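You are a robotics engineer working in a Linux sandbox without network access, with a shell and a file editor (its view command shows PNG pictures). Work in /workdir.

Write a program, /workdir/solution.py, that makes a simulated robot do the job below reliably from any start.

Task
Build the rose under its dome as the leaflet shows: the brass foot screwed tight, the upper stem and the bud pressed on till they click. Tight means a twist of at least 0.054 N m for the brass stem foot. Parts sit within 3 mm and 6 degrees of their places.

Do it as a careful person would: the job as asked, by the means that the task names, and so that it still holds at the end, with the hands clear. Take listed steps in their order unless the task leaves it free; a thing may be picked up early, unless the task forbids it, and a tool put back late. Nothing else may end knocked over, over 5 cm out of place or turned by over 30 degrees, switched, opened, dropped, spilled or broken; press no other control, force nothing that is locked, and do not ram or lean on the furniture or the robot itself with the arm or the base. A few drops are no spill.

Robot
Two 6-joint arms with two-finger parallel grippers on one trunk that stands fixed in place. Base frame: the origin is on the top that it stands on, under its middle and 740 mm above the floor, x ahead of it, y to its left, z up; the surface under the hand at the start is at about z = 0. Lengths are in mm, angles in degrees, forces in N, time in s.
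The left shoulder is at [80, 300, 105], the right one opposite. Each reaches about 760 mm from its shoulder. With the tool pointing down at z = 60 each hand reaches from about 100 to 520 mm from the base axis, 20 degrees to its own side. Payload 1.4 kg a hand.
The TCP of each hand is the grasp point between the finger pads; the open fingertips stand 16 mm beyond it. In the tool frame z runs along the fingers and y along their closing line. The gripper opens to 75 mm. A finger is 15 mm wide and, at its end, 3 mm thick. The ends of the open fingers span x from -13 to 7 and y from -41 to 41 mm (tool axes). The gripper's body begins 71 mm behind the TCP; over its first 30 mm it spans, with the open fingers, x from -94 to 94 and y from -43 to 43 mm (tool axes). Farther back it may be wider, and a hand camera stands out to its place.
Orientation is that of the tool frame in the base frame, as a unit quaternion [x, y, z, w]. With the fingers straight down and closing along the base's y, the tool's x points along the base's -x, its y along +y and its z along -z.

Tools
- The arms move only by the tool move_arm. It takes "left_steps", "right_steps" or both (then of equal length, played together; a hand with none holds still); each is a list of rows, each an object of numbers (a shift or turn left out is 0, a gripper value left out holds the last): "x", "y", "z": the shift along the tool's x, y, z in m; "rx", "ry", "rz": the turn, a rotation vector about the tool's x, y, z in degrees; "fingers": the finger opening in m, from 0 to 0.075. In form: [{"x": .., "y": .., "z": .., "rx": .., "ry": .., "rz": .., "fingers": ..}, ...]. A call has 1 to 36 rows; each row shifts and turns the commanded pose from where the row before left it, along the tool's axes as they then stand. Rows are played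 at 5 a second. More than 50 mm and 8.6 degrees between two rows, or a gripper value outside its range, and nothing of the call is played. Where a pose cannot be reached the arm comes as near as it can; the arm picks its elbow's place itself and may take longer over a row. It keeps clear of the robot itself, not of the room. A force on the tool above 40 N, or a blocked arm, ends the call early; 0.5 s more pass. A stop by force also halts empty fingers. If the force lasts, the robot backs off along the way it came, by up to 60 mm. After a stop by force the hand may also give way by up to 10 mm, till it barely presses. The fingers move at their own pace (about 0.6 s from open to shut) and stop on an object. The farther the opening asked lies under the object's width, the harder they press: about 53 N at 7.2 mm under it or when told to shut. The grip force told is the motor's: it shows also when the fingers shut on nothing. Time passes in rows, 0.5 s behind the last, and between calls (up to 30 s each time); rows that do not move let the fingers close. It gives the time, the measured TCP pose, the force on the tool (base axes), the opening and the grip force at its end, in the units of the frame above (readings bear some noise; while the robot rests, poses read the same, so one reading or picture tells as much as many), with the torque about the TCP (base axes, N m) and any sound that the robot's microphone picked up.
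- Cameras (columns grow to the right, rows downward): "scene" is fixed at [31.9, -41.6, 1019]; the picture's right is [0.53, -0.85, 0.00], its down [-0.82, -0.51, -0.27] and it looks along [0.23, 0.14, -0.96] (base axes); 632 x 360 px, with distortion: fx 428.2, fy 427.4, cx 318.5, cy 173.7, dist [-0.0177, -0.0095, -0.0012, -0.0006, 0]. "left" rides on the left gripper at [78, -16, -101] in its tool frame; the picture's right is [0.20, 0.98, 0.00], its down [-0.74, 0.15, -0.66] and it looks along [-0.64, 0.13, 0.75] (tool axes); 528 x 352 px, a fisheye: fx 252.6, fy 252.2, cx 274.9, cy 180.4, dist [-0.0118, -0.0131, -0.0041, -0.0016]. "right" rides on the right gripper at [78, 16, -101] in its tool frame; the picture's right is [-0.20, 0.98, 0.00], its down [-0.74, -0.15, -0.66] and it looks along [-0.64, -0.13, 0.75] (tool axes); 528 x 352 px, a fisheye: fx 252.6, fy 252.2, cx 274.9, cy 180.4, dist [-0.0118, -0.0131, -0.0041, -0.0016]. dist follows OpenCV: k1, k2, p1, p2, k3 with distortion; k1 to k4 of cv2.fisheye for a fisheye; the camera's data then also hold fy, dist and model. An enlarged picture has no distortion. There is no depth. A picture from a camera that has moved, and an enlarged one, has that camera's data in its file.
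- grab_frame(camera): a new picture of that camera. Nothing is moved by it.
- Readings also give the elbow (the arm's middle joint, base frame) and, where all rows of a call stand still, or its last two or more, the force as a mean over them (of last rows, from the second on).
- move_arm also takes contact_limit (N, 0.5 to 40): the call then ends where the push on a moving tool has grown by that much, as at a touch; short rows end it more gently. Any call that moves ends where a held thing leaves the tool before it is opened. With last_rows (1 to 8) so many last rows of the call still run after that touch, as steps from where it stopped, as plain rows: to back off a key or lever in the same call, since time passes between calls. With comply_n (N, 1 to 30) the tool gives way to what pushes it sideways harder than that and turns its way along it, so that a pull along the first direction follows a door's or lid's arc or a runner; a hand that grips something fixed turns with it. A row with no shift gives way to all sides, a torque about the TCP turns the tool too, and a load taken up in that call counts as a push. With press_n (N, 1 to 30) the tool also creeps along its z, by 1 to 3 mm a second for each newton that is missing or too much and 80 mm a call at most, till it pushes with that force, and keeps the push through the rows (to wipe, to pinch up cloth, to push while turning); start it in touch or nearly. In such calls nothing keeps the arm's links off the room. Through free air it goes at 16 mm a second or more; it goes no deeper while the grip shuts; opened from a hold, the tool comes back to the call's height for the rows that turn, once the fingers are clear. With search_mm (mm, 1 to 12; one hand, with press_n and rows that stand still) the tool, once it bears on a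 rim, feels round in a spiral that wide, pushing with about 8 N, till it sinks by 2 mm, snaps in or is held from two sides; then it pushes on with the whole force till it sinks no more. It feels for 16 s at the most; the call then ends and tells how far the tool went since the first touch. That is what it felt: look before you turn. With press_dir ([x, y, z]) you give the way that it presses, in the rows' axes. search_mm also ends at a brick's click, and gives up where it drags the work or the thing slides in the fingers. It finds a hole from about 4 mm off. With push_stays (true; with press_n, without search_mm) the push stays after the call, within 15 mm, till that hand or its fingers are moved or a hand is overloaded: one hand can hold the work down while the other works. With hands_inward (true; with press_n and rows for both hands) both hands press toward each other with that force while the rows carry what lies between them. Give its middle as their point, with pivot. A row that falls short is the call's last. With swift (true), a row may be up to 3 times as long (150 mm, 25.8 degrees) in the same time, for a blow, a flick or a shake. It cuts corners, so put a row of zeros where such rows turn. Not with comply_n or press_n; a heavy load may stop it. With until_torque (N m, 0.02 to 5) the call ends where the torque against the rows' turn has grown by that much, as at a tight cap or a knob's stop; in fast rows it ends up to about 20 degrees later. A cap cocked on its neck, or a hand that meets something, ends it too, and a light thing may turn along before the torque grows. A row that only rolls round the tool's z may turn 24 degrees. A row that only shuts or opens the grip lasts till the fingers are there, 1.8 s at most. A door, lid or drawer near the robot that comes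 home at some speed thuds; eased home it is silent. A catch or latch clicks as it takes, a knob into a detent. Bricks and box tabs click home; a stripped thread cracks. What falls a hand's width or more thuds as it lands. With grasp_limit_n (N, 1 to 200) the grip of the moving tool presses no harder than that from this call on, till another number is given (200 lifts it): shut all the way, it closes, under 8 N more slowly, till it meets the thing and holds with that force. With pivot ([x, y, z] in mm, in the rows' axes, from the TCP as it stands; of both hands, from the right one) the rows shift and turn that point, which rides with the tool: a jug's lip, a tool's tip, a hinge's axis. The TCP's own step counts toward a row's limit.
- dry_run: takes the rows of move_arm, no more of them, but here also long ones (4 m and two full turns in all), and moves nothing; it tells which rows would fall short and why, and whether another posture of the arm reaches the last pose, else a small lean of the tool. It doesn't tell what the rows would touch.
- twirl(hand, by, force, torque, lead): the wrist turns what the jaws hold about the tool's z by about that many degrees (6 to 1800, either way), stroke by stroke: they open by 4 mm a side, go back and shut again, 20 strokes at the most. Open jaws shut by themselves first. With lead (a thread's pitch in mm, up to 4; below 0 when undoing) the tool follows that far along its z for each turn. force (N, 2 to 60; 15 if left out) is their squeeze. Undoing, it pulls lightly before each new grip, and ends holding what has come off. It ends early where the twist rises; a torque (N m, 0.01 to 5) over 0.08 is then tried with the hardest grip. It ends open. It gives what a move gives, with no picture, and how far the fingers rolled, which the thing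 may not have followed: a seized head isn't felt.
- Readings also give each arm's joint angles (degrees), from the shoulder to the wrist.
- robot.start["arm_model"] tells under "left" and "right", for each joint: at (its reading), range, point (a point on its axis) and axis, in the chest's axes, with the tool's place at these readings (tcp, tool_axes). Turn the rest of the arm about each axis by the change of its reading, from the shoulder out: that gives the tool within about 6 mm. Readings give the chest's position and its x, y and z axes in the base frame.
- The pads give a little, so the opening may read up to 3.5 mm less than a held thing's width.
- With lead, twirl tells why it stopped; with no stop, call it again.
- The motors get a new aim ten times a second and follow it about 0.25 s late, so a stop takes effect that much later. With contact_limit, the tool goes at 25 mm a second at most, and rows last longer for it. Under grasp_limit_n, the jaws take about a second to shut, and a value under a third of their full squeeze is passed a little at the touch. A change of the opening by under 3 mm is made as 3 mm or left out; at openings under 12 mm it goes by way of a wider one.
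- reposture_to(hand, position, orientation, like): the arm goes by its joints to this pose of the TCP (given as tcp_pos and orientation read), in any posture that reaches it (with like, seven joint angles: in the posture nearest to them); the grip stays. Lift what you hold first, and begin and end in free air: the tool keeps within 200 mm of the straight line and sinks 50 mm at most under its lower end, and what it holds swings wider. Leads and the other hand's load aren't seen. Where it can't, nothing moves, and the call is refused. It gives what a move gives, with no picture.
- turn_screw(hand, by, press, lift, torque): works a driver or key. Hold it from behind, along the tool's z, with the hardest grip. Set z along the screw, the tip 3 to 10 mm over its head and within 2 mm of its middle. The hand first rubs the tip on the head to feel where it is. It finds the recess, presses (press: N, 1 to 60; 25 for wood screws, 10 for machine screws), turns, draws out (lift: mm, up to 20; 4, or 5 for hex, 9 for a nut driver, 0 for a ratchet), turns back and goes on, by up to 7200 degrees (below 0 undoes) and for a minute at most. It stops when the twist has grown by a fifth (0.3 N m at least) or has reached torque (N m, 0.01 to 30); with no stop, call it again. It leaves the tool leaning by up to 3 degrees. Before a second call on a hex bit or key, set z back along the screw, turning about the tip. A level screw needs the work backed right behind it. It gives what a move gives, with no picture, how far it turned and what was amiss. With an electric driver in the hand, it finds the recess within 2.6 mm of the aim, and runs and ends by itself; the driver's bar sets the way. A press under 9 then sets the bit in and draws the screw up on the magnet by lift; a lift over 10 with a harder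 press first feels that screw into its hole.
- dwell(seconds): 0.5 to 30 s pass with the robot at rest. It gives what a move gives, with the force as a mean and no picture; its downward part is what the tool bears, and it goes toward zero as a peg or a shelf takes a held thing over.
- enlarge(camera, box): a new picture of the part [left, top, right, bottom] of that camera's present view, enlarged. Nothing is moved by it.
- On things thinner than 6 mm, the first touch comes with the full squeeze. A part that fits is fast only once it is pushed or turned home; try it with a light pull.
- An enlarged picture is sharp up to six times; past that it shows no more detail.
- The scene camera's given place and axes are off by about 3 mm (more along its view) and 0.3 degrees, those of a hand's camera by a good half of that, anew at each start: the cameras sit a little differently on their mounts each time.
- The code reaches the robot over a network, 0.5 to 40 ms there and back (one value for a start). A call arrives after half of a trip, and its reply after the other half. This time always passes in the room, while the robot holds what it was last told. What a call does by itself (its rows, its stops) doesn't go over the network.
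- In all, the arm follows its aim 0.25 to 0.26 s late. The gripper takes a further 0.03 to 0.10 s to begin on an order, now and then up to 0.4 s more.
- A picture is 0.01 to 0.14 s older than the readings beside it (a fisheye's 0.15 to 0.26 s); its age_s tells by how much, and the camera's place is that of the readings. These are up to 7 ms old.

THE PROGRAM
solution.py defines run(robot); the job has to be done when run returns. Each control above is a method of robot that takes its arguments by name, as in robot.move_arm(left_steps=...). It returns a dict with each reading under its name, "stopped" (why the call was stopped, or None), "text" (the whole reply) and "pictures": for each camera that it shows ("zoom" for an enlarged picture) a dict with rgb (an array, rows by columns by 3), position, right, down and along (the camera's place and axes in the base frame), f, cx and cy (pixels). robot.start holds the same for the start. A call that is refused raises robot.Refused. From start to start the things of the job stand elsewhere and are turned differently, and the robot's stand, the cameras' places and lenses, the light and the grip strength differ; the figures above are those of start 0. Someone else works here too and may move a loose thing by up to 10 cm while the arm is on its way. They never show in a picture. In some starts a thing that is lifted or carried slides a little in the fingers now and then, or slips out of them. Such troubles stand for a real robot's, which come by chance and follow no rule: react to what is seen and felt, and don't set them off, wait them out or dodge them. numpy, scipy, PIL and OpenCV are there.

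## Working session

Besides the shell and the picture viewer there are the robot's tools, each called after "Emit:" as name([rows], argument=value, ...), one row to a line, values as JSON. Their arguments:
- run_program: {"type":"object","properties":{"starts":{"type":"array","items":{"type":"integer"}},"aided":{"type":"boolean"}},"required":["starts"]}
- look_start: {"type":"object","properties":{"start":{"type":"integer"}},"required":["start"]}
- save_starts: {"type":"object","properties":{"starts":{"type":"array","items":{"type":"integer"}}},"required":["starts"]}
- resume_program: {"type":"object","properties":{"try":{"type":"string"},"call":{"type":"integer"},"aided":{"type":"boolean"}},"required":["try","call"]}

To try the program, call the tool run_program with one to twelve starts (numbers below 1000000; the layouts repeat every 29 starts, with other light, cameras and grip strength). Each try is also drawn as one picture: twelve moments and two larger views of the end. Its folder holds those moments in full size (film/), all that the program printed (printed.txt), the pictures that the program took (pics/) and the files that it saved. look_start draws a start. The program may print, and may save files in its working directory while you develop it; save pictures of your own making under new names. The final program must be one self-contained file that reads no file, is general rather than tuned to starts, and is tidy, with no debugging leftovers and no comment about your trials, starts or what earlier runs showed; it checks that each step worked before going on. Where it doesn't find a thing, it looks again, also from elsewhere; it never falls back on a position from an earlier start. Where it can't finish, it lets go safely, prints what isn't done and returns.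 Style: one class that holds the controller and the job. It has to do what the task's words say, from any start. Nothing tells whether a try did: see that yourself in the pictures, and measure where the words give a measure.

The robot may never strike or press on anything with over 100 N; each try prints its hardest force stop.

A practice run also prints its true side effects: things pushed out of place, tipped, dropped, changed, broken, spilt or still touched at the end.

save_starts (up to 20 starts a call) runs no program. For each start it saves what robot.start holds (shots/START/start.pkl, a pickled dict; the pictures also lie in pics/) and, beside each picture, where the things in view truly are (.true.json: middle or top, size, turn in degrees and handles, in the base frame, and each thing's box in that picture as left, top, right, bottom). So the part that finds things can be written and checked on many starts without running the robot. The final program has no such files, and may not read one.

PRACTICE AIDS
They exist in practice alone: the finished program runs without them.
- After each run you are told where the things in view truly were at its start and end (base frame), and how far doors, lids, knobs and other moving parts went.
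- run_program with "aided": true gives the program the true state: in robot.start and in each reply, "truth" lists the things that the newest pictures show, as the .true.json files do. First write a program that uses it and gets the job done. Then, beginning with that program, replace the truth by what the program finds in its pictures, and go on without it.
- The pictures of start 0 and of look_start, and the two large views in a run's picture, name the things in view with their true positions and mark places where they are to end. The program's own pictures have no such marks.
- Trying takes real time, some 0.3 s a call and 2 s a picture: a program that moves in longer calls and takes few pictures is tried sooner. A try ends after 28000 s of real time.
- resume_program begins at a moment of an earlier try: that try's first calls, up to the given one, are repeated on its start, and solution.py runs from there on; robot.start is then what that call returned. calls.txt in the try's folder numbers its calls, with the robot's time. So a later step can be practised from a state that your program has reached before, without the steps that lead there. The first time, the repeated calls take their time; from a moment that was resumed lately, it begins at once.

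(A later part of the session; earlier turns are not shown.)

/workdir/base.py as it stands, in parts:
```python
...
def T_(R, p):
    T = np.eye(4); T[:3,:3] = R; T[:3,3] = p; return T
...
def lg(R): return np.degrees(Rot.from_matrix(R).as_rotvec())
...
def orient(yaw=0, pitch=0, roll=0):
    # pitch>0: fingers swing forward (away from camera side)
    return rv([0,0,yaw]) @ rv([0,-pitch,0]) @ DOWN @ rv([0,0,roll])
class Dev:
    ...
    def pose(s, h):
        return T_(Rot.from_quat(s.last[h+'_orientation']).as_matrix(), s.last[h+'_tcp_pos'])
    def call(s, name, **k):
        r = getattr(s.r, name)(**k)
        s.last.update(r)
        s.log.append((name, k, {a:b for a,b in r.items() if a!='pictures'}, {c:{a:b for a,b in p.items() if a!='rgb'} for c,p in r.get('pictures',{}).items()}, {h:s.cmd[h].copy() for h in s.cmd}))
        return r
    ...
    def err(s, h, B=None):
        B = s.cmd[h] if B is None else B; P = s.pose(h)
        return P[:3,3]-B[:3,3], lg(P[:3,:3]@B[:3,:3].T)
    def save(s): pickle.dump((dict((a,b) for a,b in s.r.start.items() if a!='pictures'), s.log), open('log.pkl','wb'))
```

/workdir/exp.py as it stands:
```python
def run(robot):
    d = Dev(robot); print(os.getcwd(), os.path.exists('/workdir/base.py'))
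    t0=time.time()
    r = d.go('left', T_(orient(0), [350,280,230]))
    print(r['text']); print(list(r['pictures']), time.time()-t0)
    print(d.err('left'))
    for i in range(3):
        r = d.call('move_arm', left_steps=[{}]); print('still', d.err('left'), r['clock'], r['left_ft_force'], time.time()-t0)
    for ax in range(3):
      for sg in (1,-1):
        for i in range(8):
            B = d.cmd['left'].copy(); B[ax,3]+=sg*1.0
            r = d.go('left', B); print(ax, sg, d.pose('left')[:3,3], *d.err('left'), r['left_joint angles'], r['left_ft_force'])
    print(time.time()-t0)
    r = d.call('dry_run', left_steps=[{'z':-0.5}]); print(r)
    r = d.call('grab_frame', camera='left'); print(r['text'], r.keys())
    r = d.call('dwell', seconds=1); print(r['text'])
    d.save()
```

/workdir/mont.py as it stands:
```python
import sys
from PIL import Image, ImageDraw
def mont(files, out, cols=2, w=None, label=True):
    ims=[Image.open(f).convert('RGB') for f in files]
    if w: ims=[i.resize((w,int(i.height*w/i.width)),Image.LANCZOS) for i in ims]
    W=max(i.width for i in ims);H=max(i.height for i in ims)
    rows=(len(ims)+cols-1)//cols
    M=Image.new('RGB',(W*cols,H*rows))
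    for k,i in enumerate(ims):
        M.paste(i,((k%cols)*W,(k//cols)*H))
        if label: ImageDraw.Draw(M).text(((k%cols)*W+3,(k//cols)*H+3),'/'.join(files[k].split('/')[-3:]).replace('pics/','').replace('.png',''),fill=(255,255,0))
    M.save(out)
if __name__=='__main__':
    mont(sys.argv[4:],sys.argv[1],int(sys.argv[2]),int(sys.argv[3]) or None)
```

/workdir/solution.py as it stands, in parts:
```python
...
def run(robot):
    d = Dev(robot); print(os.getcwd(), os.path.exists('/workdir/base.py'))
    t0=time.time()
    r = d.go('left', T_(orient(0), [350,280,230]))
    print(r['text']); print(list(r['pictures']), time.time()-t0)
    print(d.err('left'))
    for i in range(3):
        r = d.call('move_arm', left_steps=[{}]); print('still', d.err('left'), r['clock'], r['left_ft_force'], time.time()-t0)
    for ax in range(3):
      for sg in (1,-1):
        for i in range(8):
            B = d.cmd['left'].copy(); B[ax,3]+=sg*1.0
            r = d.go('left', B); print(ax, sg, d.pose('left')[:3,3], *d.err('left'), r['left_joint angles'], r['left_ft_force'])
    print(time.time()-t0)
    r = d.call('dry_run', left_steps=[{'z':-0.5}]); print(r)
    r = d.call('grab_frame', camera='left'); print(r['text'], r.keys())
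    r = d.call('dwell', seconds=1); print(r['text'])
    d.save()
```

```bash
cd /workdir && python3 - <<'EOF'
import pickle, numpy as np
from scipy.spatial.transform import Rotation as Rot
np.set_printoptions(precision=2, suppress=True, linewidth=200)
for s in range(15):
    st=pickle.load(open(f'shots/{s}/start.pkl','rb'))
    p=st['pictures']
    print(s, st['chest position'], st['left_tcp_pos'], st['right_tcp_pos'], 'scene',p['scene']['position'], p['scene']['f'], 'L', p['left']['f'],p['left']['cx'],p['left']['cy'],p['left']['rgb'].shape, p['left'].get('model'))
    for h in ('left','right'):
        R=Rot.from_quat(st[h+'_orientation']).as_matrix(); c=p[h]
        if s<6: print('     cam',h, R.T@(c['position']-st[h+'_tcp_pos']), R.T@c['along'], R.T@c['right'], c['dist'])
    if s<2:
      for h in ('left','right'):
        m=st['arm_model'][h]
        P=np.array(m['point']);A=np.array(m['axis']);tcp=np.array(m['tcp']);Rt=np.array(m['tool_axes']).T
        zero=[0,0,0,90,0,90,0]
        for j in range(6,-1,-1):
            if j==2: continue
            R=Rot.from_rotvec(A[j]*np.radians(zero[j]-m['at'][j])).as_matrix()
            for k in range(j+1,7):
                P[k]=P[j]+R@(P[k]-P[j]);A[k]=R@A[k]
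            tcp=P[j]+R@(tcp-P[j]);Rt=R@Rt
        print(h,'P',P.tolist() and np.round(P,1).tolist(),'A',np.round(A,2).tolist(),tcp,np.round(Rt,3).tolist())
print(p['left'].keys())
EOF
```

```text
0 [-0.4, -0.0, 105.0] [398.5, 292.4, 115.4] [401.1, -293.2, 122.7] scene [  31.9  -41.6 1019. ] 428.2 L 252.6 274.9 180.4 (352, 528, 3) fisheye
     cam left [  77.26  -15.2  -100.49] [-0.64  0.13  0.75] [ 0.2   0.98 -0.  ] [-0.01 -0.01 -0.   -0.  ]
     cam right [  77.5    16.74 -100.06] [-0.64 -0.13  0.75] [-0.2   0.98 -0.  ] [-0.01 -0.01 -0.   -0.  ]
left P [[60.0, 300.0, -40.9], [80.0, 299.9, 0.0], [80.0, 299.9, 0.0], [80.0, 300.0, 264.1], [325.0, 300.0, 324.0], [399.1, 300.0, 363.5], [434.3, 300.0, 324.0]] A [[0.0, 0.0, -1.0], [0.0, 1.0, 0.0], [0.0, 0.0, 0.0], [0.0, 1.0, -0.0], [0.0, 1.0, 0.0], [0.0, -0.0, 1.0], [-1.0, 0.0, 0.0]] [565.34 299.95 279.97] [[-0.0, 0.0, 1.0], [-0.0, 1.0, -0.0], [-1.0, 0.0, -0.0]]
right P [[60.0, -300.0, -40.9], [80.0, -300.0, 0.0], [80.0, -300.0, 0.0], [80.0, -300.0, 264.0], [325.0, -300.0, 324.1], [399.1, -300.0, 363.5], [434.3, -300.0, 324.1]] A [[0.0, 0.0, 1.0], [-0.0, 1.0, 0.0], [0.0, 0.0, 0.0], [-0.0, 1.0, -0.0], [-0.0, 1.0, -0.0], [0.0, 0.0, -1.0], [1.0, 0.0, 0.0]] [ 565.4  -299.99  280.07] [[0.0, -0.0, 1.0], [-0.0, 1.0, 0.0], [-1.0, -0.0, 0.0]]
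1 [0.0, 0.0, 104.9] [399.1, 292.3, 108.8] [308.3, -293.0, 124.2] scene [-86.3  16.6 994. ] 442.5 L 252.6 274.9 180.4 (352, 528, 3) fisheye
     cam left [  78.32  -15.78 -100.4 ] [-0.64  0.13  0.75] [ 0.2   0.98 -0.  ] [-0.01 -0.01 -0.   -0.  ]
     cam right [  77.89   16.34 -100.32] [-0.64 -0.13  0.75] [-0.2   0.98  0.  ] [-0.01 -0.01 -0.   -0.  ]
left P [[60.0, 300.0, -40.9], [80.0, 300.0, -0.0], [80.0, 300.0, -0.0], [80.0, 300.0, 264.0], [325.0, 300.0, 324.1], [399.0, 300.0, 363.6], [434.3, 300.0, 324.1]] A [[0.0, 0.0, -1.0], [-0.0, 1.0, 0.0], [0.0, 0.0, 0.0], [-0.0, 1.0, -0.0], [-0.0, 1.0, 0.0], [-0.0, -0.0, 1.0], [-1.0, -0.0, -0.0]] [565.31 299.99 280.13] [[-0.0, -0.0, 1.0], [-0.0, 1.0, 0.0], [-1.0, 0.0, 0.0]]
right P [[60.0, -300.0, -40.9], [80.0, -300.0, -0.0], [80.0, -300.0, -0.0], [80.0, -299.9, 264.1], [325.0, -299.9, 324.1], [399.1, -300.0, 363.6], [434.3, -299.9, 324.0]] A [[0.0, 0.0, 1.0], [-0.0, 1.0, 0.0], [0.0, 0.0, 0.0], [-0.0, 1.0, 0.0], [-0.0, 1.0, 0.0], [-0.0, -0.0, -1.0], [1.0, 0.0, -0.0]] [ 565.37 -299.96  280.09] [[-0.0, -0.0, 1.0], [-0.0, 1.0, 0.0], [-1.0, -0.0, -0.0]]
2 [0.1, 0.1, 105.0] [398.1, 291.7, 115.1] [398.4, -291.4, 122.3] scene [-303.6 1540.6  645.2] 492.9 L 252.6 274.9 180.4 (352, 528, 3) fisheye
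     cam left [  77.76  -16.69 -100.03] [-0.64  0.13  0.75] [0.2  0.98 0.  ] [-0.01 -0.01 -0.   -0.  ]
     cam right [  77.59   15.25 -100.06] [-0.64 -0.13  0.75] [-0.2   0.98 -0.  ] [-0.01 -0.01 -0.   -0.  ]
3 [-0.0, 0.2, 105.2] [399.3, 291.9, 114.2] [399.5, -292.9, 122.0] scene [-162.  1091.2  437. ] 492.9 L 252.6 274.9 180.4 (352, 528, 3) fisheye
     cam left [  76.79  -16.15 -100.36] [-0.64  0.13  0.75] [0.2  0.98 0.  ] [-0.01 -0.01 -0.   -0.  ]
     cam right [ 77.16  15.84 -99.91] [-0.64 -0.13  0.75] [-0.2   0.98  0.  ] [-0.01 -0.01 -0.   -0.  ]
4 [-0.1, -0.1, 104.9] [399.2, 292.1, 119.5] [400.9, -293.0, 122.3] scene [  64.7  -91.5 1033.9] 419.9 L 252.6 274.9 180.4 (352, 528, 3) fisheye
     cam left [ 77.9  -17.33 -99.9 ] [-0.64  0.13  0.75] [0.21 0.98 0.  ] [-0.01 -0.01 -0.   -0.  ]
     cam right [ 77.89  15.74 -99.95] [-0.64 -0.13  0.75] [-0.2   0.98  0.  ] [-0.01 -0.01 -0.   -0.  ]
5 [0.1, 0.1, 105.1] [400.6, 293.3, 118.9] [399.3, -292.6, 125.4] scene [-1018.3  1474.8   939.2] 492.9 L 252.6 274.9 180.4 (352, 528, 3) fisheye
     cam left [  77.5   -16.77 -100.2 ] [-0.64  0.13  0.75] [0.2  0.98 0.  ] [-0.01 -0.01 -0.   -0.  ]
     cam right [  77.65   15.62 -100.11] [-0.64 -0.13  0.75] [-0.2   0.98  0.  ] [-0.01 -0.01 -0.   -0.  ]
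6 [0.1, 0.2, 105.1] [398.4, 292.0, 115.8] [400.8, -292.1, 122.5] scene [  87.1  -72.1 1002.5] 331.3 L 252.6 274.9 180.4 (352, 528, 3) fisheye
7 [-0.1, -0.0, 105.1] [398.9, 292.9, 124.0] [398.8, -293.1, 124.9] scene [  57.9  -54.6 1028.9] 394.9 L 252.6 274.9 180.4 (352, 528, 3) fisheye
8 [-0.1, 0.1, 105.0] [399.3, 291.7, 113.6] [399.0, -293.2, 122.1] scene [ -1.1 793.9 347.2] 492.9 L 252.6 274.9 180.4 (352, 528, 3) fisheye
9 [0.1, -0.1, 104.9] [399.2, 292.1, 115.9] [399.5, -292.5, 123.1] scene [-264.2  618.   445.6] 466.0 L 252.6 274.9 180.4 (352, 528, 3) fisheye
10 [0.0, -0.2, 104.8] [400.0, 292.1, 116.6] [398.6, -293.1, 123.2] scene [  9.7 924.3 405.3] 492.9 L 252.6 274.9 180.4 (352, 528, 3) fisheye
11 [-0.2, 0.0, 105.1] [398.1, 292.0, 120.2] [399.7, -291.5, 122.7] scene [-155.8 1050.3  487.5] 492.9 L 252.6 274.9 180.4 (352, 528, 3) fisheye
12 [0.1, 0.1, 104.9] [400.4, 291.4, 116.4] [399.8, -292.4, 123.0] scene [  15.9 -156.1  985. ] 360.7 L 252.6 274.9 180.4 (352, 528, 3) fisheye
13 [0.1, 0.2, 104.9] [400.5, 292.6, 127.9] [309.1, -293.2, 128.9] scene [-725.4 1793.8  636.5] 492.9 L 252.6 274.9 180.4 (352, 528, 3) fisheye
14 [0.1, -0.0, 105.1] [399.7, 292.5, 105.5] [399.3, -293.4, 123.6] scene [-311.9 -506.8  469.8] 492.9 L 252.6 274.9 180.4 (352, 528, 3) fisheye
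dict_keys(['position', 'right', 'down', 'along', 'f', 'cx', 'cy', 'fy', 'dist', 'model', 'age_s', 'rgb'])
```

```bash
cd /workdir && cat >> base.py <<'EOF'
SG = {'left': -1, 'right': 1}
R0 = np.array([[0,0,1.],[0,1,0],[-1,0,0]])
LO = np.array([-148,-88,2,-88,2,-118.]); HI = np.array([173,118,175,88,178,118.])
def Rx(a): c,s=np.cos(np.radians(a)),np.sin(np.radians(a)); return np.array([[1,0,0],[0,c,-s],[0,s,c]])
def Ry(a): c,s=np.cos(np.radians(a)),np.sin(np.radians(a)); return np.array([[c,0,s],[0,1,0],[-s,0,c]])
def Rz(a): c,s=np.cos(np.radians(a)),np.sin(np.radians(a)); return np.array([[c,-s,0],[s,c,0],[0,0,1]])
def fk(h, q, pts=False):
    sg = SG[h]; R = Rz(sg*q[0]); p1 = np.array([60,-300.*sg,105])+R@[20,0,0]
    R = R@Ry(q[1]); p2 = p1+R@[0,0,264]
    R = R@Ry(q[2]-90); p3 = p2+R@[245,0,60]
    R = R@Ry(q[3]); p4 = p3+R@[74.1,0,0]
    R = R@Rz(-sg*(q[4]-90))@Rx(sg*q[5])@R0
    T = T_(R, p4+R@[44,0,166.3])
    return (T,[p1,p2,p3,p4]) if pts else T
def ik(h, T):
    sg = SG[h]; R = T[:3,:3]; w = T[:3,3]-R@[44,0,166.3]-[60,-300*sg,105]
    a1 = np.degrees(np.arctan2(w[1],w[0])); M = Rz(-a1)@R@R0.T
    a5 = np.degrees(np.arcsin(np.clip(M[1,0],-1,1))); ph = np.degrees(np.arctan2(-M[2,0],M[0,0]))
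    if ph < -120: ph += 360
    a6 = np.degrees(np.arctan2(-M[1,2],M[1,1]))
    u = np.hypot(w[0],w[1])-20-74.1*np.cos(np.radians(ph)); v = w[2]+74.1*np.sin(np.radians(ph))
    L = np.hypot(245,60); c = (u*u+v*v-264**2-L*L)/(2*264*L)
    if abs(c) > 1: return None
    e = np.arccos(c); q2 = np.degrees(np.arctan2(u,v)-np.arctan2(L*np.sin(e),264+L*c))
    q3 = np.degrees(e+np.arctan2(60,245))
    return np.array([sg*a1,q2,q3,ph-(q2+q3-90),90-sg*a5,sg*a6])
def margin(h,T):
    q = ik(h,T)
    return -99 if q is None else min((q-LO).min(),(HI-q).min())
def j6(r,h): a=r[h+'_joint angles']; return np.array(a[:2]+a[3:])
EOF
python3 - <<'EOF'
exec(open('base.py').read())
st=pickle.load(open('shots/1/start.pkl','rb'))
for h in ('left','right'):
    q=j6(st,h); T=fk(h,q); print(T[:3,3], st[h+'_tcp_pos'], lg(T[:3,:3].T@Rot.from_quat(st[h+'_orientation']).as_matrix()), ik(h,T), q)
    q=np.array([20,30,100,20,60,50.]); print(ik(h,fk(h,q)))
print('max backward pitch (deg; j6=0) by radius from j1 axis (cols) and z (rows)')
rs=range(100,620,40); print('    ',list(rs))
for z in (15,50,80,110,140,170,200,230,260):
    row=[]
    for r in rs:
        ok=[p for p in range(-60,100) if margin('left',T_(orient(0,p),[60+r,300,z]))>1]
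        row.append((min(ok),max(ok)) if ok else None)
    print(z,row)
EOF
```

```text
[398.88 292.41 108.97] [399.1, 292.3, 108.8] [ 0.05 -0.02  0.04] [ 0.6 24.8 77.9 77.3 88.9  1.1] [ 0.6 24.8 77.9 77.3 88.9  1.1]
[ 20.  30. 100.  20.  60.  50.]
[ 308.4  -292.78  124.17] [308.3, -293.0, 124.2] [-0.03 -0.02  0.04] [  0.8   4.4 100.2  75.4  89.    1.1] [  0.8   4.4 100.2  75.4  89.    1.1]
[ 20.  30. 100.  20.  60.  50.]
max backward pitch (deg; j6=0) by radius from j1 axis (cols) and z (rows)
     [100, 140, 180, 220, 260, 300, 340, 380, 420, 460, 500, 540, 580]
15 [(-60, 38), (-60, 47), (-51, 53), (-43, 54), (-35, 59), (-28, 66), (-22, 78), (-15, 80), (-8, 82), (-1, 85), (8, 89), (17, 92), (26, 97)]
50 [(-60, 43), (-50, 51), (-42, 60), (-35, 64), (-29, 66), (-23, 71), (-17, 82), (-11, 85), (-4, 87), (3, 89), (11, 92), (20, 96), (29, 99)]
80 [(-43, 47), (-37, 54), (-32, 63), (-27, 72), (-22, 73), (-17, 77), (-12, 86), (-7, 90), (-1, 91), (6, 93), (14, 96), (23, 99), (31, 99)]
110 [(-22, 50), (-23, 58), (-21, 67), (-19, 77), (-15, 80), (-11, 83), (-7, 91), (-2, 94), (4, 95), (10, 97), (17, 99), (26, 99), (34, 99)]
140 [(-2, 50), (-9, 63), (-11, 71), (-10, 81), (-8, 87), (-5, 89), (-1, 97), (3, 99), (8, 99), (14, 99), (21, 99), (29, 99), (38, 99)]
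170 [(13, 50), (4, 68), (0, 75), (-1, 86), (0, 94), (2, 96), (5, 99), (8, 99), (13, 99), (18, 99), (25, 99), (33, 99), (41, 99)]
200 [(25, 50), (15, 69), (9, 80), (7, 91), (7, 99), (8, 99), (11, 99), (14, 99), (18, 99), (23, 99), (30, 99), (38, 99), (45, 99)]
230 [(33, 50), (24, 69), (18, 86), (15, 97), (14, 99), (15, 99), (17, 99), (19, 99), (23, 99), (28, 99), (35, 99), (42, 99), (49, 99)]
260 [(41, 50), (32, 69), (26, 92), (23, 99), (21, 99), (21, 99), (23, 99), (25, 99), (28, 99), (33, 99), (40, 99), (47, 99), (54, 99)]
```

```bash
cd /workdir
cat >> base.py <<'EOF'
def cam_in_tool(h):
    s = -SG[h]
    along = np.array([-0.64,0.13*s,0.755]); right = np.array([0.2*s,0.98,0]); along/=np.linalg.norm(along)
    right -= along*(along@right); right/=np.linalg.norm(right)
    return T_(np.c_[right,np.cross(along,right),along],[77.7,-16.2*s,-100.2])
def look_pose(h, pos, target, prefer=None):
    a = np.array(target,float)-pos; a/=np.linalg.norm(a); best=None
    r = np.cross(a,[0.01,0.02,1.]); r/=np.linalg.norm(r); C = np.c_[r,np.cross(a,r),a]
    for roll in range(0,360,5):
        T = T_(C@Rz(roll),pos)@np.linalg.inv(cam_in_tool(h)); m = margin(h,T)
        sc = min(m,12)+T[2,3]*0.01 if prefer is None else min(m,5)*100+prefer(T)
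        if best is None or sc>best[0]: best=(sc,m,T)
    return best[2] if best[1]>1 else None
def goj(s, h, B, mm=35, deg=6, **k):
    qa, qb = ik(h, s.cmd[h]), ik(h, B); n = 1
    while True:
        P = [fk(h, qa+(qb-qa)*i/n) for i in range(n+1)]; P[0]=s.cmd[h]
        if all(np.linalg.norm(a[:3,3]-b[:3,3])<mm and np.linalg.norm(lg(a[:3,:3].T@b[:3,:3]))<deg for a,b in zip(P,P[1:])): break
        n += 1
    rows = [s.rows(a,b,n=1)[0] for a,b in zip(P,P[1:])]+[{}]; s.cmd[h]=P[-1]
    while rows:
        r = s.call('move_arm', **{h+'_steps': rows[:36]}, **k); rows = rows[36:]
        if r['stopped'] or 'reach' in r['text']: print('!!', r['stopped'], [l for l in r['text'].split('\n') if 'reach' in l])
    return r
Dev.goj = goj
EOF
python3 - <<'EOF'
exec(open('base.py').read())
for h,pos,t in [('left',[150,250,350],[330,150,0]),('left',[250,250,330],[300,200,0]),('left',[200,200,330],[300,0,0]),('left',[300,330,300],[300,300,0]),('right',[150,-250,350],[300,-100,0]),('right',[220,-250,330],[260,-150,0]),('left',[219,240,200],[219,240,0]),('left',[180,150,200],[214,5,30])]:
    T=look_pose(h,np.array(pos,float),t)
    print(h,pos,None if T is None else (T[:3,3],T[:3,2],ik(h,T)))
EOF
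```

```text
left [150, 250, 350] None
left [250, 250, 330] (array([272.14, 226.73, 206.28]), array([ 0.53, -0.6 , -0.6 ]), array([-24.35, -40.62, 136.22,  62.9 ,  40.38, 104.8 ]))
left [200, 200, 330] (array([231.58, 131.15, 227.04]), array([ 0.18, -0.94, -0.29]), array([ -0.83, -35.02, 143.41,  41.36,  19.53,  96.93]))
left [300, 330, 300] (array([303.01, 312.67, 173.39]), array([ 0.39, -0.59, -0.7 ]), array([-40.34,  -9.88, 121.11,  75.59,  44.88,  73.77]))
right [150, -250, 350] None
right [220, -250, 330] (array([ 237.62, -208.81,  210.28]), array([ 0.47,  0.71, -0.52]), array([-28.22, -42.42, 138.57,  75.36,  31.94,  93.99]))
left [219, 240, 200] (array([221.84, 244.76,  72.29]), array([ 0.29,  0.58, -0.76]), array([ 62.97,  -0.18, 135.82,  71.52, 121.79, -57.25]))
left [180, 150, 200] (array([196.64,  64.09, 106.82]), array([-0.15, -0.97, -0.21]), array([ 20.92,  -2.69, 162.82, -24.77,  17.21, 102.46]))
```

```bash
cd /workdir && cat > exp.py <<'EOF'
def run(robot):
    d = Dev(robot)
    def shot(h, T, tag):
        assert margin(h,T)>0, (tag, ik(h,T))
        r = d.goj(h, T); d.call('dwell', seconds=0.5)
        d.call('grab_frame', camera=h); print(len(d.log), tag, d.pose(h)[:3,3], *d.err(h), j6(d.last,h))
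    for h in ('left','right'):
        sg=SG[h]
        for az,r,z,p,roll in [(0,220,220,16,0),(30,200,220,16,0),(55,200,220,16,0),(55,200,220,16,30),(30,250,220,18,-30),(0,300,220,18,60*sg),(0,260,230,25,100*sg)]:
            a=az*sg
            shot(h, T_(orient(a,p,roll), np.array([60,-300*sg,z])+Rz(a)@[r,0,0]), (h,az,r,z,p,roll))
        d.goj(h, T_(orient(0,16,0), [280,-300*sg,220]))
    d.save()
EOF
cat base.py exp.py > solution.py
```

```text
(no output)
```

Emit:
run_program(starts=[0])

```text
start 0: the program ran to its end; ended at 55 s after 44 calls; force stops 0; side effects: none; picture: runs/004_start0/film.png
truly, at the start (base frame, mm): round plinth middle [214.0, 5.0, 32.0], turned -9.0 degrees; moss ring middle [219.0, 240.0, 15.0], turned -91.0 degrees; leaf trio middle [254.0, 365.0, 16.0], turned 70.0 degrees; petal cup middle [332.0, 130.0, 23.0], turned -9.0 degrees; clear dome middle [360.0, -33.0, 100.0], turned -91.0 degrees; brass stem foot middle [359.0, 42.0, 16.0], turned -19.0 degrees; upper stem middle [305.0, -162.0, 18.0], turned 19.0 degrees; inner bud middle [426.0, 236.0, 29.0], turned 8.0 degrees; rose dome leaflet middle [571.0, 118.0, 133.0], turned -90.0 degrees; rose dome board middle [291.0, 103.0, 9.0], turned -91.0 degrees; kraft stock box middle [638.0, 454.0, 23.0], turned -88.0 degrees; kraft stock box middle [638.0, 546.0, 23.0], turned -94.0 degrees; kraft stock box middle [638.0, 638.0, 23.0], turned -87.0 degrees
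truly, at the end (base frame, mm): round plinth middle [214.0, 5.0, 32.0], turned -9.0 degrees; moss ring middle [219.0, 240.0, 15.0], turned -91.0 degrees; leaf trio middle [254.0, 365.0, 16.0], turned 70.0 degrees; petal cup middle [332.0, 130.0, 23.0], turned -9.0 degrees; clear dome middle [360.0, -33.0, 100.0], turned -91.0 degrees; brass stem foot middle [359.0, 42.0, 16.0], turned -19.0 degrees; upper stem middle [305.0, -162.0, 18.0], turned 19.0 degrees; inner bud middle [426.0, 236.0, 29.0], turned 8.0 degrees; rose dome board middle [291.0, 103.0, 9.0], turned -91.0 degrees; rose dome leaflet middle [571.0, 118.0, 133.0], turned -90.0 degrees; kraft stock box middle [638.0, 454.0, 23.0], turned -88.0 degrees
3 ('left', 0, 220, 220, 16, 0) [286.  296.4 222. ] [ 6.  -3.6  2. ] [-0.81 -1.38  0.  ] [  0.3 -12.   92.1  82.5  89.4   0.5]
6 ('left', 30, 200, 220, 16, 0) [241.4 195.2 221.3] [ 8.19 -4.8   1.3 ] [-0.88 -0.46 -0.56] [ 29.5 -15.   94.4  83.7  89.2  -0.8]
9 ('left', 55, 200, 220, 16, 0) [178.2 130.6 221.6] [ 3.48 -5.57  1.6 ] [-1.16 -0.15 -0.38] [ 54.6 -15.6  94.8  83.8  89.2  -0.6]
12 ('left', 55, 200, 220, 16, 30) [177.6 128.  220.8] [ 2.88 -8.17  0.8 ] [-1.24  0.51  0.82] [ 61.2 -16.   95.5  83.8  91.  -22.9]
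15 ('left', 30, 250, 220, 18, -30) [267.6 179.7 216.1] [-8.91  4.7  -3.9 ] [ 2.    1.14 -0.86] [25.4 -9.5 91.7 81.7 89.5 24.4]
18 ('left', 0, 300, 220, 18, -60) [350.7 298.6 215.7] [-9.3 -1.4 -4.3] [ 1.05  1.78 -1.06] [-7.3 -2.2 86.4 79.6 88.6 51.6]
21 ('left', 0, 260, 230, 25, -100) [319.2 299.3 230.2] [-0.8 -0.7  0.2] [ 1.05  1.24 -0.82] [-12.5 -20.5 101.9  75.2  85.6  87.4]
25 ('right', 0, 220, 220, 16, 0) [ 288.2 -296.4  220.9] [8.2 3.6 0.9] [ 0.73 -1.02 -0.24] [  0.4 -11.3  91.8  82.5  89.5   0.9]
28 ('right', 30, 200, 220, 16, 0) [ 241.  -193.2  221. ] [7.79 6.8  1.  ] [ 1.16 -0.45 -0.61] [ 29.9 -14.9  94.5  83.5  89.4   0.7]
31 ('right', 55, 200, 220, 16, 0) [ 178.7 -128.8  219.6] [ 3.98  7.37 -0.4 ] [ 1.    0.26 -0.93] [ 54.5 -15.2  95.   83.5  89.3   0.7]
34 ('right', 55, 200, 220, 16, 30) [ 180.8 -129.6  220.6] [6.08 6.57 0.6 ] [ 0.08 -1.45  1.14] [ 49.2 -16.   95.7  83.5  89.1  23. ]
37 ('right', 30, 250, 220, 18, -30) [ 266.6 -176.1  216.1] [-9.91 -1.1  -3.9 ] [-0.19  1.96 -0.01] [ 35.9  -9.5  91.8  81.5  91.  -24.2]
40 ('right', 0, 300, 220, 18, 60) [ 350.6 -299.5  216.5] [-9.4  0.5 -3.5] [-1.06  1.67  0.75] [-7.5 -2.3 86.3 79.6 88.7 51.7]
43 ('right', 0, 260, 230, 25, 100) [ 317.6 -300.4  228. ] [-2.4 -0.4 -2. ] [-0.78  1.56  0.47] [-12.9 -20.7 102.5  75.2  85.4  87.4]
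```

```bash
cd /workdir && ls runs/004_start0/pics | tr '\n' ' '; python3 mont.py tmp/a.png 3 0 $(ls runs/004_start0/pics/*_left.png | tail -7) $(ls runs/004_start0/pics/*_right.png | tail -7)
```

```text
000_left.json 000_left.png 000_right.json 000_right.png 000_scene.json 000_scene.png 003_left.json 003_left.png 007_left.json 007_left.png 010_left.json 010_left.png 014_left.json 014_left.png 017_left.json 017_left.png 021_left.json 021_left.png 024_left.json 024_left.png 029_right.json 029_right.png 033_right.json 033_right.png 036_right.json 036_right.png 040_right.json 040_right.png 043_right.json 043_right.png 047_right.json 047_right.png 050_right.json 050_right.png 
```

View /workdir/tmp/a.png

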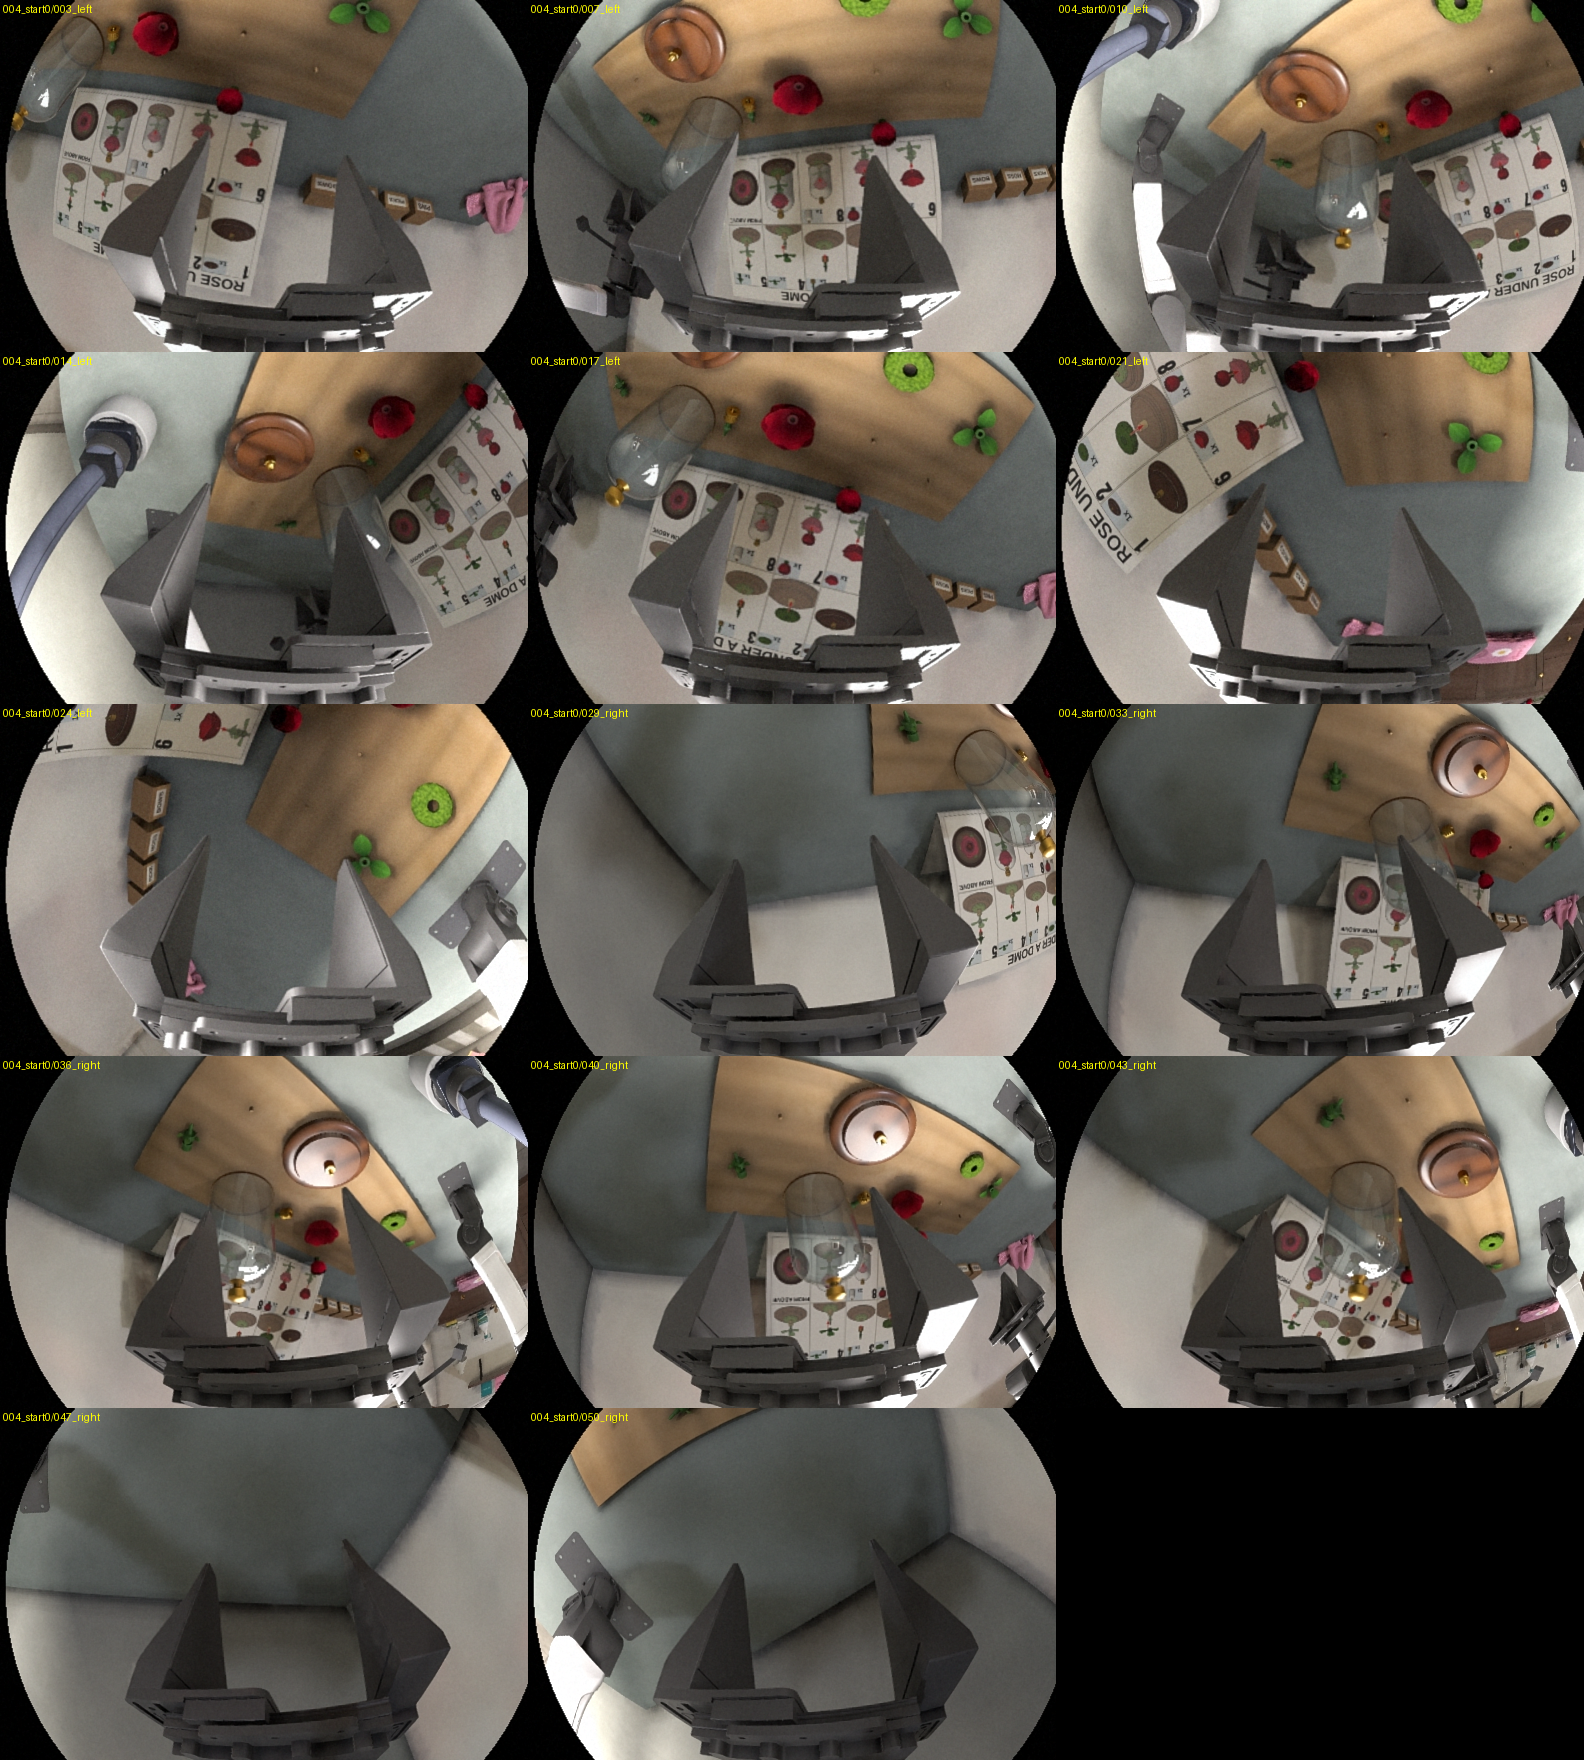

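```bash
cd /workdir && cat > vis.py <<'EOF'
import json, cv2, numpy as np, glob
from PIL import Image
exec(open('/workdir/base.py').read())
def load(fn):
    c=json.load(open(fn.replace('.png','.json'))); c={k:(np.array(v) if isinstance(v,list) else v) for k,v in c.items()}
    c['rgb']=np.array(Image.open(fn).convert('RGB')); return c
def camT(c): 
    R=np.c_[c['right'],c['down'],c['along']]; u,_,v=np.linalg.svd(R); return T_(u@v,c['position'])
def proj(c,P,T=None):
    T=camT(c) if T is None else T
    X=(np.atleast_2d(P)-T[:3,3])@T[:3,:3]
    if c.get('model')=='fisheye':
        r=np.hypot(X[:,0],X[:,1])+1e-9; th=np.arctan2(r,X[:,2]); k=c['dist']
        s=th*(1+k[0]*th**2+k[1]*th**4+k[2]*th**6+k[3]*th**8)/r; x,y=X[:,0]*s,X[:,1]*s
    else:
        x,y=X[:,0]/X[:,2],X[:,1]/X[:,2]
        if 'dist' in c:
            k=c['dist']; r2=x*x+y*y; f=1+k[0]*r2+k[1]*r2**2+k[4]*r2**3
            x,y=x*f+2*k[2]*x*y+k[3]*(r2+2*x*x), y*f+k[2]*(r2+2*y*y)+2*k[3]*x*y
    return np.c_[c['cx']+c['f']*x, c['cy']+c.get('fy',c['f'])*y]
def circ(p,r,n=60): a=np.linspace(0,2*np.pi,n); return np.array(p)+r*np.c_[np.cos(a),np.sin(a),0*a]
EOF
python3 - <<'EOF'
exec(open('vis.py').read())
fs=[f'runs/004_start0/pics/{n}.png' for n in ('003_left','007_left','014_left','024_left','033_right','040_right')]
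out=[]
for f in fs:
    c=load(f); im=c['rgb'].copy()
    B=np.array([[-310,-135,0],[310,-135,0],[310,135,0],[-310,135,0],[-310,-135,0]])@Rz(-91).T+[291,103,9]
    B=np.concatenate([np.linspace(a,b,30) for a,b in zip(B,B[1:])])
    for P in (circ([214,5,12],63),circ([219,240,18],28.5),circ([332,130,32],28),circ([254,365,23],5),circ([426,236,42],18),circ([360,-33,9],52),circ([360,-33,182],10),B):
        cv2.polylines(im,[(proj(c,P)*16).astype(np.int32)],False,(0,255,255),1,cv2.LINE_AA,4)
    out.append(im)
Image.fromarray(np.vstack([np.hstack(out[:3]),np.hstack(out[3:])])).save('tmp/a.png')
EOF
```

```text
(no output)
```

View /workdir/tmp/a.png

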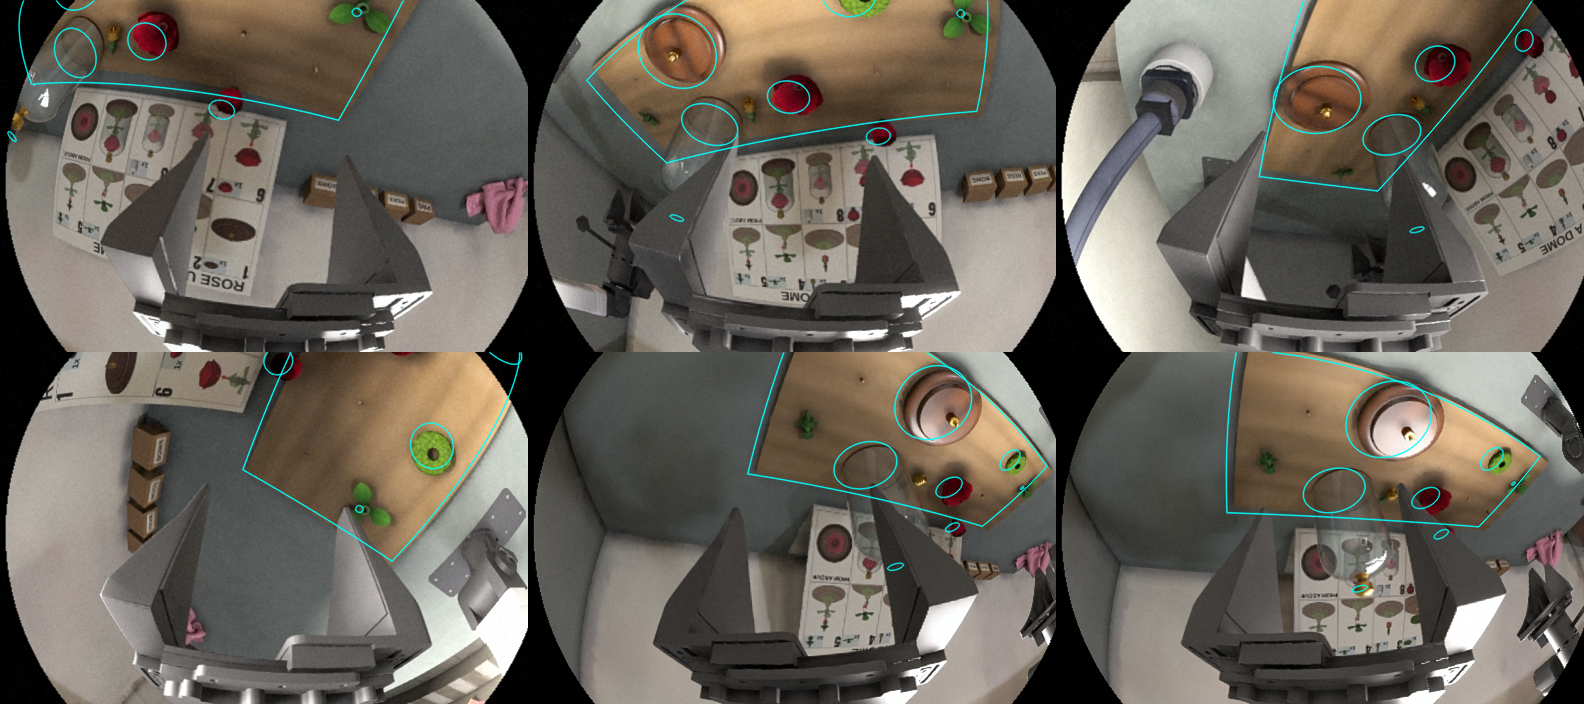

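```bash
cd /workdir && cat >> base.py <<'EOF'
def fproj(h, T, P):
    C = T@cam_in_tool(h); X = (np.atleast_2d(P)-C[:3,3])@C[:3,:3]
    r=np.hypot(X[:,0],X[:,1])+1e-9; th=np.arctan2(r,X[:,2]); s=th*(1-0.0118*th**2-0.0131*th**4)/r
    return np.c_[274.9+252.6*X[:,0]*s,180.4+252.2*X[:,1]*s], np.linalg.norm(X,axis=1)
HANDPTS = np.array([[x,y,16] for x in (-13,7) for y in (-41,41)]+[[x,y,z] for x in (-94,0) for y in (-50,50) for z in (-71,-130)]+[[x,y,z] for x in (65,94) for y in (-30,30) for z in (-85,-120)]+[[-45,y,-45] for y in (-65,65)],float)
def lowest(T): return (HANDPTS@T[:3,:3].T+T[:3,3])[:,2].min()
def zoom(s, h, P, size):
    uv, D = fproj(h, s.pose(h), P); w = max(44, 252*size/D[0]/2*1.5); u,v = uv[0]
    u = np.clip(u,w,528-w); v = np.clip(v,w/1.5,352-w/1.5)
    return s.call('enlarge', camera=h, box=[int(u-w),int(v-w/1.5),int(u+w),int(v+w/1.5)])
Dev.zoom = zoom
def view_pose(h, pos, target, zmin=25, up=18):
    # target is put `up` degrees above the picture centre
    a = np.array(target,float)-pos; a/=np.linalg.norm(a); best=None
    r = np.cross(a,[0.01,0.02,1.]); r/=np.linalg.norm(r); C = np.c_[r,np.cross(a,r),a]
    for roll in range(0,360,5):
        T = T_(C@Rz(roll)@Rx(-up),pos)@np.linalg.inv(cam_in_tool(h)); m = margin(h,T)
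        sc = min(m,8)+min(lowest(T)-zmin,0)*3+0.01*lowest(T)
        if best is None or sc>best[0]: best=(sc,m,T)
    return best[2] if best[1]>1 and lowest(best[2])>zmin else None
EOF
cat > views.py <<'EOF'
V=[('left',[190,190,75],[214,5,35],130),('left',[200,170,75],[214,5,45],40),
('left',[230,130,170],[214,5,35],130),
('left',[250,190,90],[332,130,25],70),('left',[300,200,170],[332,130,25],70),
('left',[300,290,70],[426,236,29],60),('left',[330,270,150],[426,236,29],60),
('left',[219,270,170],[219,240,15],70),('left',[230,370,90],[219,240,15],70),
('left',[240,390,160],[254,365,16],80),('left',[200,480,70],[254,365,16],80),
('left',[290,130,150],[359,42,16],60),
('right',[300,-300,70],[305,-162,18],55),('right',[290,-200,160],[305,-162,18],55),('right',[190,-230,80],[305,-162,18],55),
('right',[200,-280,130],[360,-33,100],200),('right',[230,-220,190],[360,-33,175],60)]
EOF
python3 - <<'EOF'
exec(open('base.py').read());exec(open('views.py').read())
for h,pos,t,sz in V:
    T=view_pose(h,np.array(pos,float),t)
    print(h,pos,None if T is None else (T[:3,3],T[:3,2],ik(h,T),round(lowest(T)),fproj(h,T,t)[0]))
EOF
```

```text
left [190, 190, 75] (array([213.12,  64.47,  81.97]), array([ 0.03, -0.82, -0.57]), array([ 39.57, -26.69, 147.83,  14.66,  52.2 , -30.98]), 52, array([[274.9 , 101.27]]))
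left [200, 170, 75] (array([217.47,  43.86,  86.05]), array([-0.  , -0.84, -0.54]), array([ 41.48, -22.11, 145.6 ,  10.62,  50.89, -30.46]), 52, array([[274.9 , 101.27]]))
left [230, 130, 170] (array([219.91,  21.5 , 103.17]), array([-0.08, -0.34, -0.94]), array([ 58.06,   4.13, 104.68,  56.58,  75.63, -44.08]), 86, array([[274.9 , 101.27]]))
left [250, 190, 90] (array([351.02, 121.39,  52.22]), array([ 0.43, -0.37, -0.82]), array([ 29.97,  -2.73, 128.25,  20.19,  83.98, -10.66]), 34, array([[274.9 , 101.27]]))
left [300, 200, 170] (array([338.12, 120.75,  77.23]), array([ 0.02, -0.09, -1.  ]), array([ 35.96,  17.16,  94.93,  63.87,  86.77, -38.9 ]), 61, array([[274.9 , 101.27]]))
left [300, 290, 70] (array([419.05, 243.53,  67.24]), array([ 0.69, -0.34, -0.63]), array([  3.06,  -7.4 , 137.22,   1.92,  72.2 , -18.94]), 47, array([[274.9 , 101.27]]))
left [330, 270, 150] (array([430.74, 239.16,  77.61]), array([ 0.27, -0.14, -0.95]), array([  8.51,  17.19,  94.96,  51.27,  84.11, -15.63]), 60, array([[274.9 , 101.27]]))
left [219, 270, 170] (array([212.5 , 213.62,  55.46]), array([ 0.08,  0.2 , -0.98]), array([ 52.33, -10.78, 133.55,  63.59, 100.58, -59.8 ]), 37, array([[274.9 , 101.27]]))
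left [230, 370, 90] (array([223.28, 246.4 ,  58.1 ]), array([-0.09, -0.6 , -0.79]), array([  -4.1 ,  -17.81,  136.82,   70.35,   53.63, -109.13]), 40, array([[274.9 , 101.27]]))
left [240, 390, 160] (array([263.53, 337.59,  45.81]), array([-0.04,  0.2 , -0.98]), array([ 10.07,  -6.07, 131.75,  58.75, 101.04, -70.64]), 27, array([[274.9 , 101.27]]))
left [200, 480, 70] (array([264.96, 371.55,  51.06]), array([ 0.17, -0.7 , -0.69]), array([ -39.77,    7.26,  120.45,   76.57,   49.6 , -108.97]), 27, array([[274.9 , 101.27]]))
left [290, 130, 150] (array([358.28,  50.17,  77.17]), array([ 0.15, -0.26, -0.95]), array([ 39.2 ,  20.42,  90.69,  52.72,  83.73, -17.42]), 59, array([[274.9 , 101.27]]))
right [300, -300, 70] (array([ 311.27, -173.24,   58.  ]), array([-0.04,  0.73, -0.68]), array([  7.81,  -0.05, 125.09,  50.34,  43.19, -81.64]), 41, array([[274.9 , 101.27]]))
right [290, -200, 160] (array([ 312.36, -136.95,   51.08]), array([-0.01, -0.12, -0.99]), array([ 41.19,  19.51, 100.18,  65.47,  94.7 , -42.94]), 34, array([[274.9 , 101.27]]))
right [190, -230, 80] (array([ 301.38, -171.  ,   58.72]), array([ 0.55,  0.4 , -0.74]), array([ 24.75, -25.92, 147.36,  16.48,  82.51,  -7.33]), 42, array([[274.9 , 101.27]]))
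right [200, -280, 130] (array([ 273.73, -177.7 ,  150.97]), array([ 0.42,  0.77, -0.47]), array([  4.57, -40.33, 140.84,  34.02,  42.55, -36.31]), 108, array([[274.9 , 101.27]]))
right [230, -220, 190] (array([ 306.54, -120.84,  215.47]), array([ 0.46,  0.77, -0.44]), array([ 20.62, -31.86, 126.74,  27.46,  55.83, -20.16]), 169, array([[274.9 , 101.27]]))
```

```bash
cd /workdir && cat > views.py <<'EOF'
V=[('left',[190,190,75],[214,5,35],130),('left',[200,170,75],[214,5,45],40),
('left',[230,130,170],[214,5,35],130),
('left',[240,200,100],[332,130,25],70),('left',[300,200,180],[332,130,25],70),
('left',[290,295,75],[426,236,29],60),('left',[330,270,160],[426,236,29],60),
('left',[219,270,180],[219,240,15],70),('left',[230,370,95],[219,240,15],70),
('left',[240,390,175],[254,365,16],80),('left',[200,490,80],[254,365,16],80),
('left',[260,130,150],[359,42,16],60),
('right',[300,-310,70],[305,-162,18],55),('right',[290,-230,160],[305,-162,18],55),('right',[180,-235,80],[305,-162,18],55),
('right',[200,-280,130],[360,-33,100],200),('right',[220,-230,190],[360,-33,175],60)]
EOF
cat > exp.py <<'EOF'
def run(robot):
    d = Dev(robot)
    home={h:T_(orient(0,10,0), [260,-300*SG[h],170]) for h in SG}
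    for h in SG: d.goj(h,home[h])
    for h,pos,t,sz in V:
        T=view_pose(h,np.array(pos,float),t)
        U=T.copy(); U[2,3]+=60
        if margin(h,U)<0: U=T
        d.goj(h,U); d.goj(h,T); d.call('dwell',seconds=0.5)
        d.zoom(h,t,sz*1.15)
        d.goj(h,U); d.goj(h,home[h])
    # gripper seen from the other hand
    d.goj('left',T_(orient(0,10,0), [240,120,170]))
    d.goj('right',view_pose('right',np.array([240.,-230,200]),[240,120,210])); d.call('dwell',seconds=0.5)
    d.zoom('right',[240,120,230],220)
    d.goj('left',T_(orient(0,10,90), [240,120,170])); d.call('dwell',seconds=0.5)
    d.zoom('right',[240,120,230],220)
    d.save()
EOF
cat base.py views.py exp.py > solution.py
```

```text
(no output)
```

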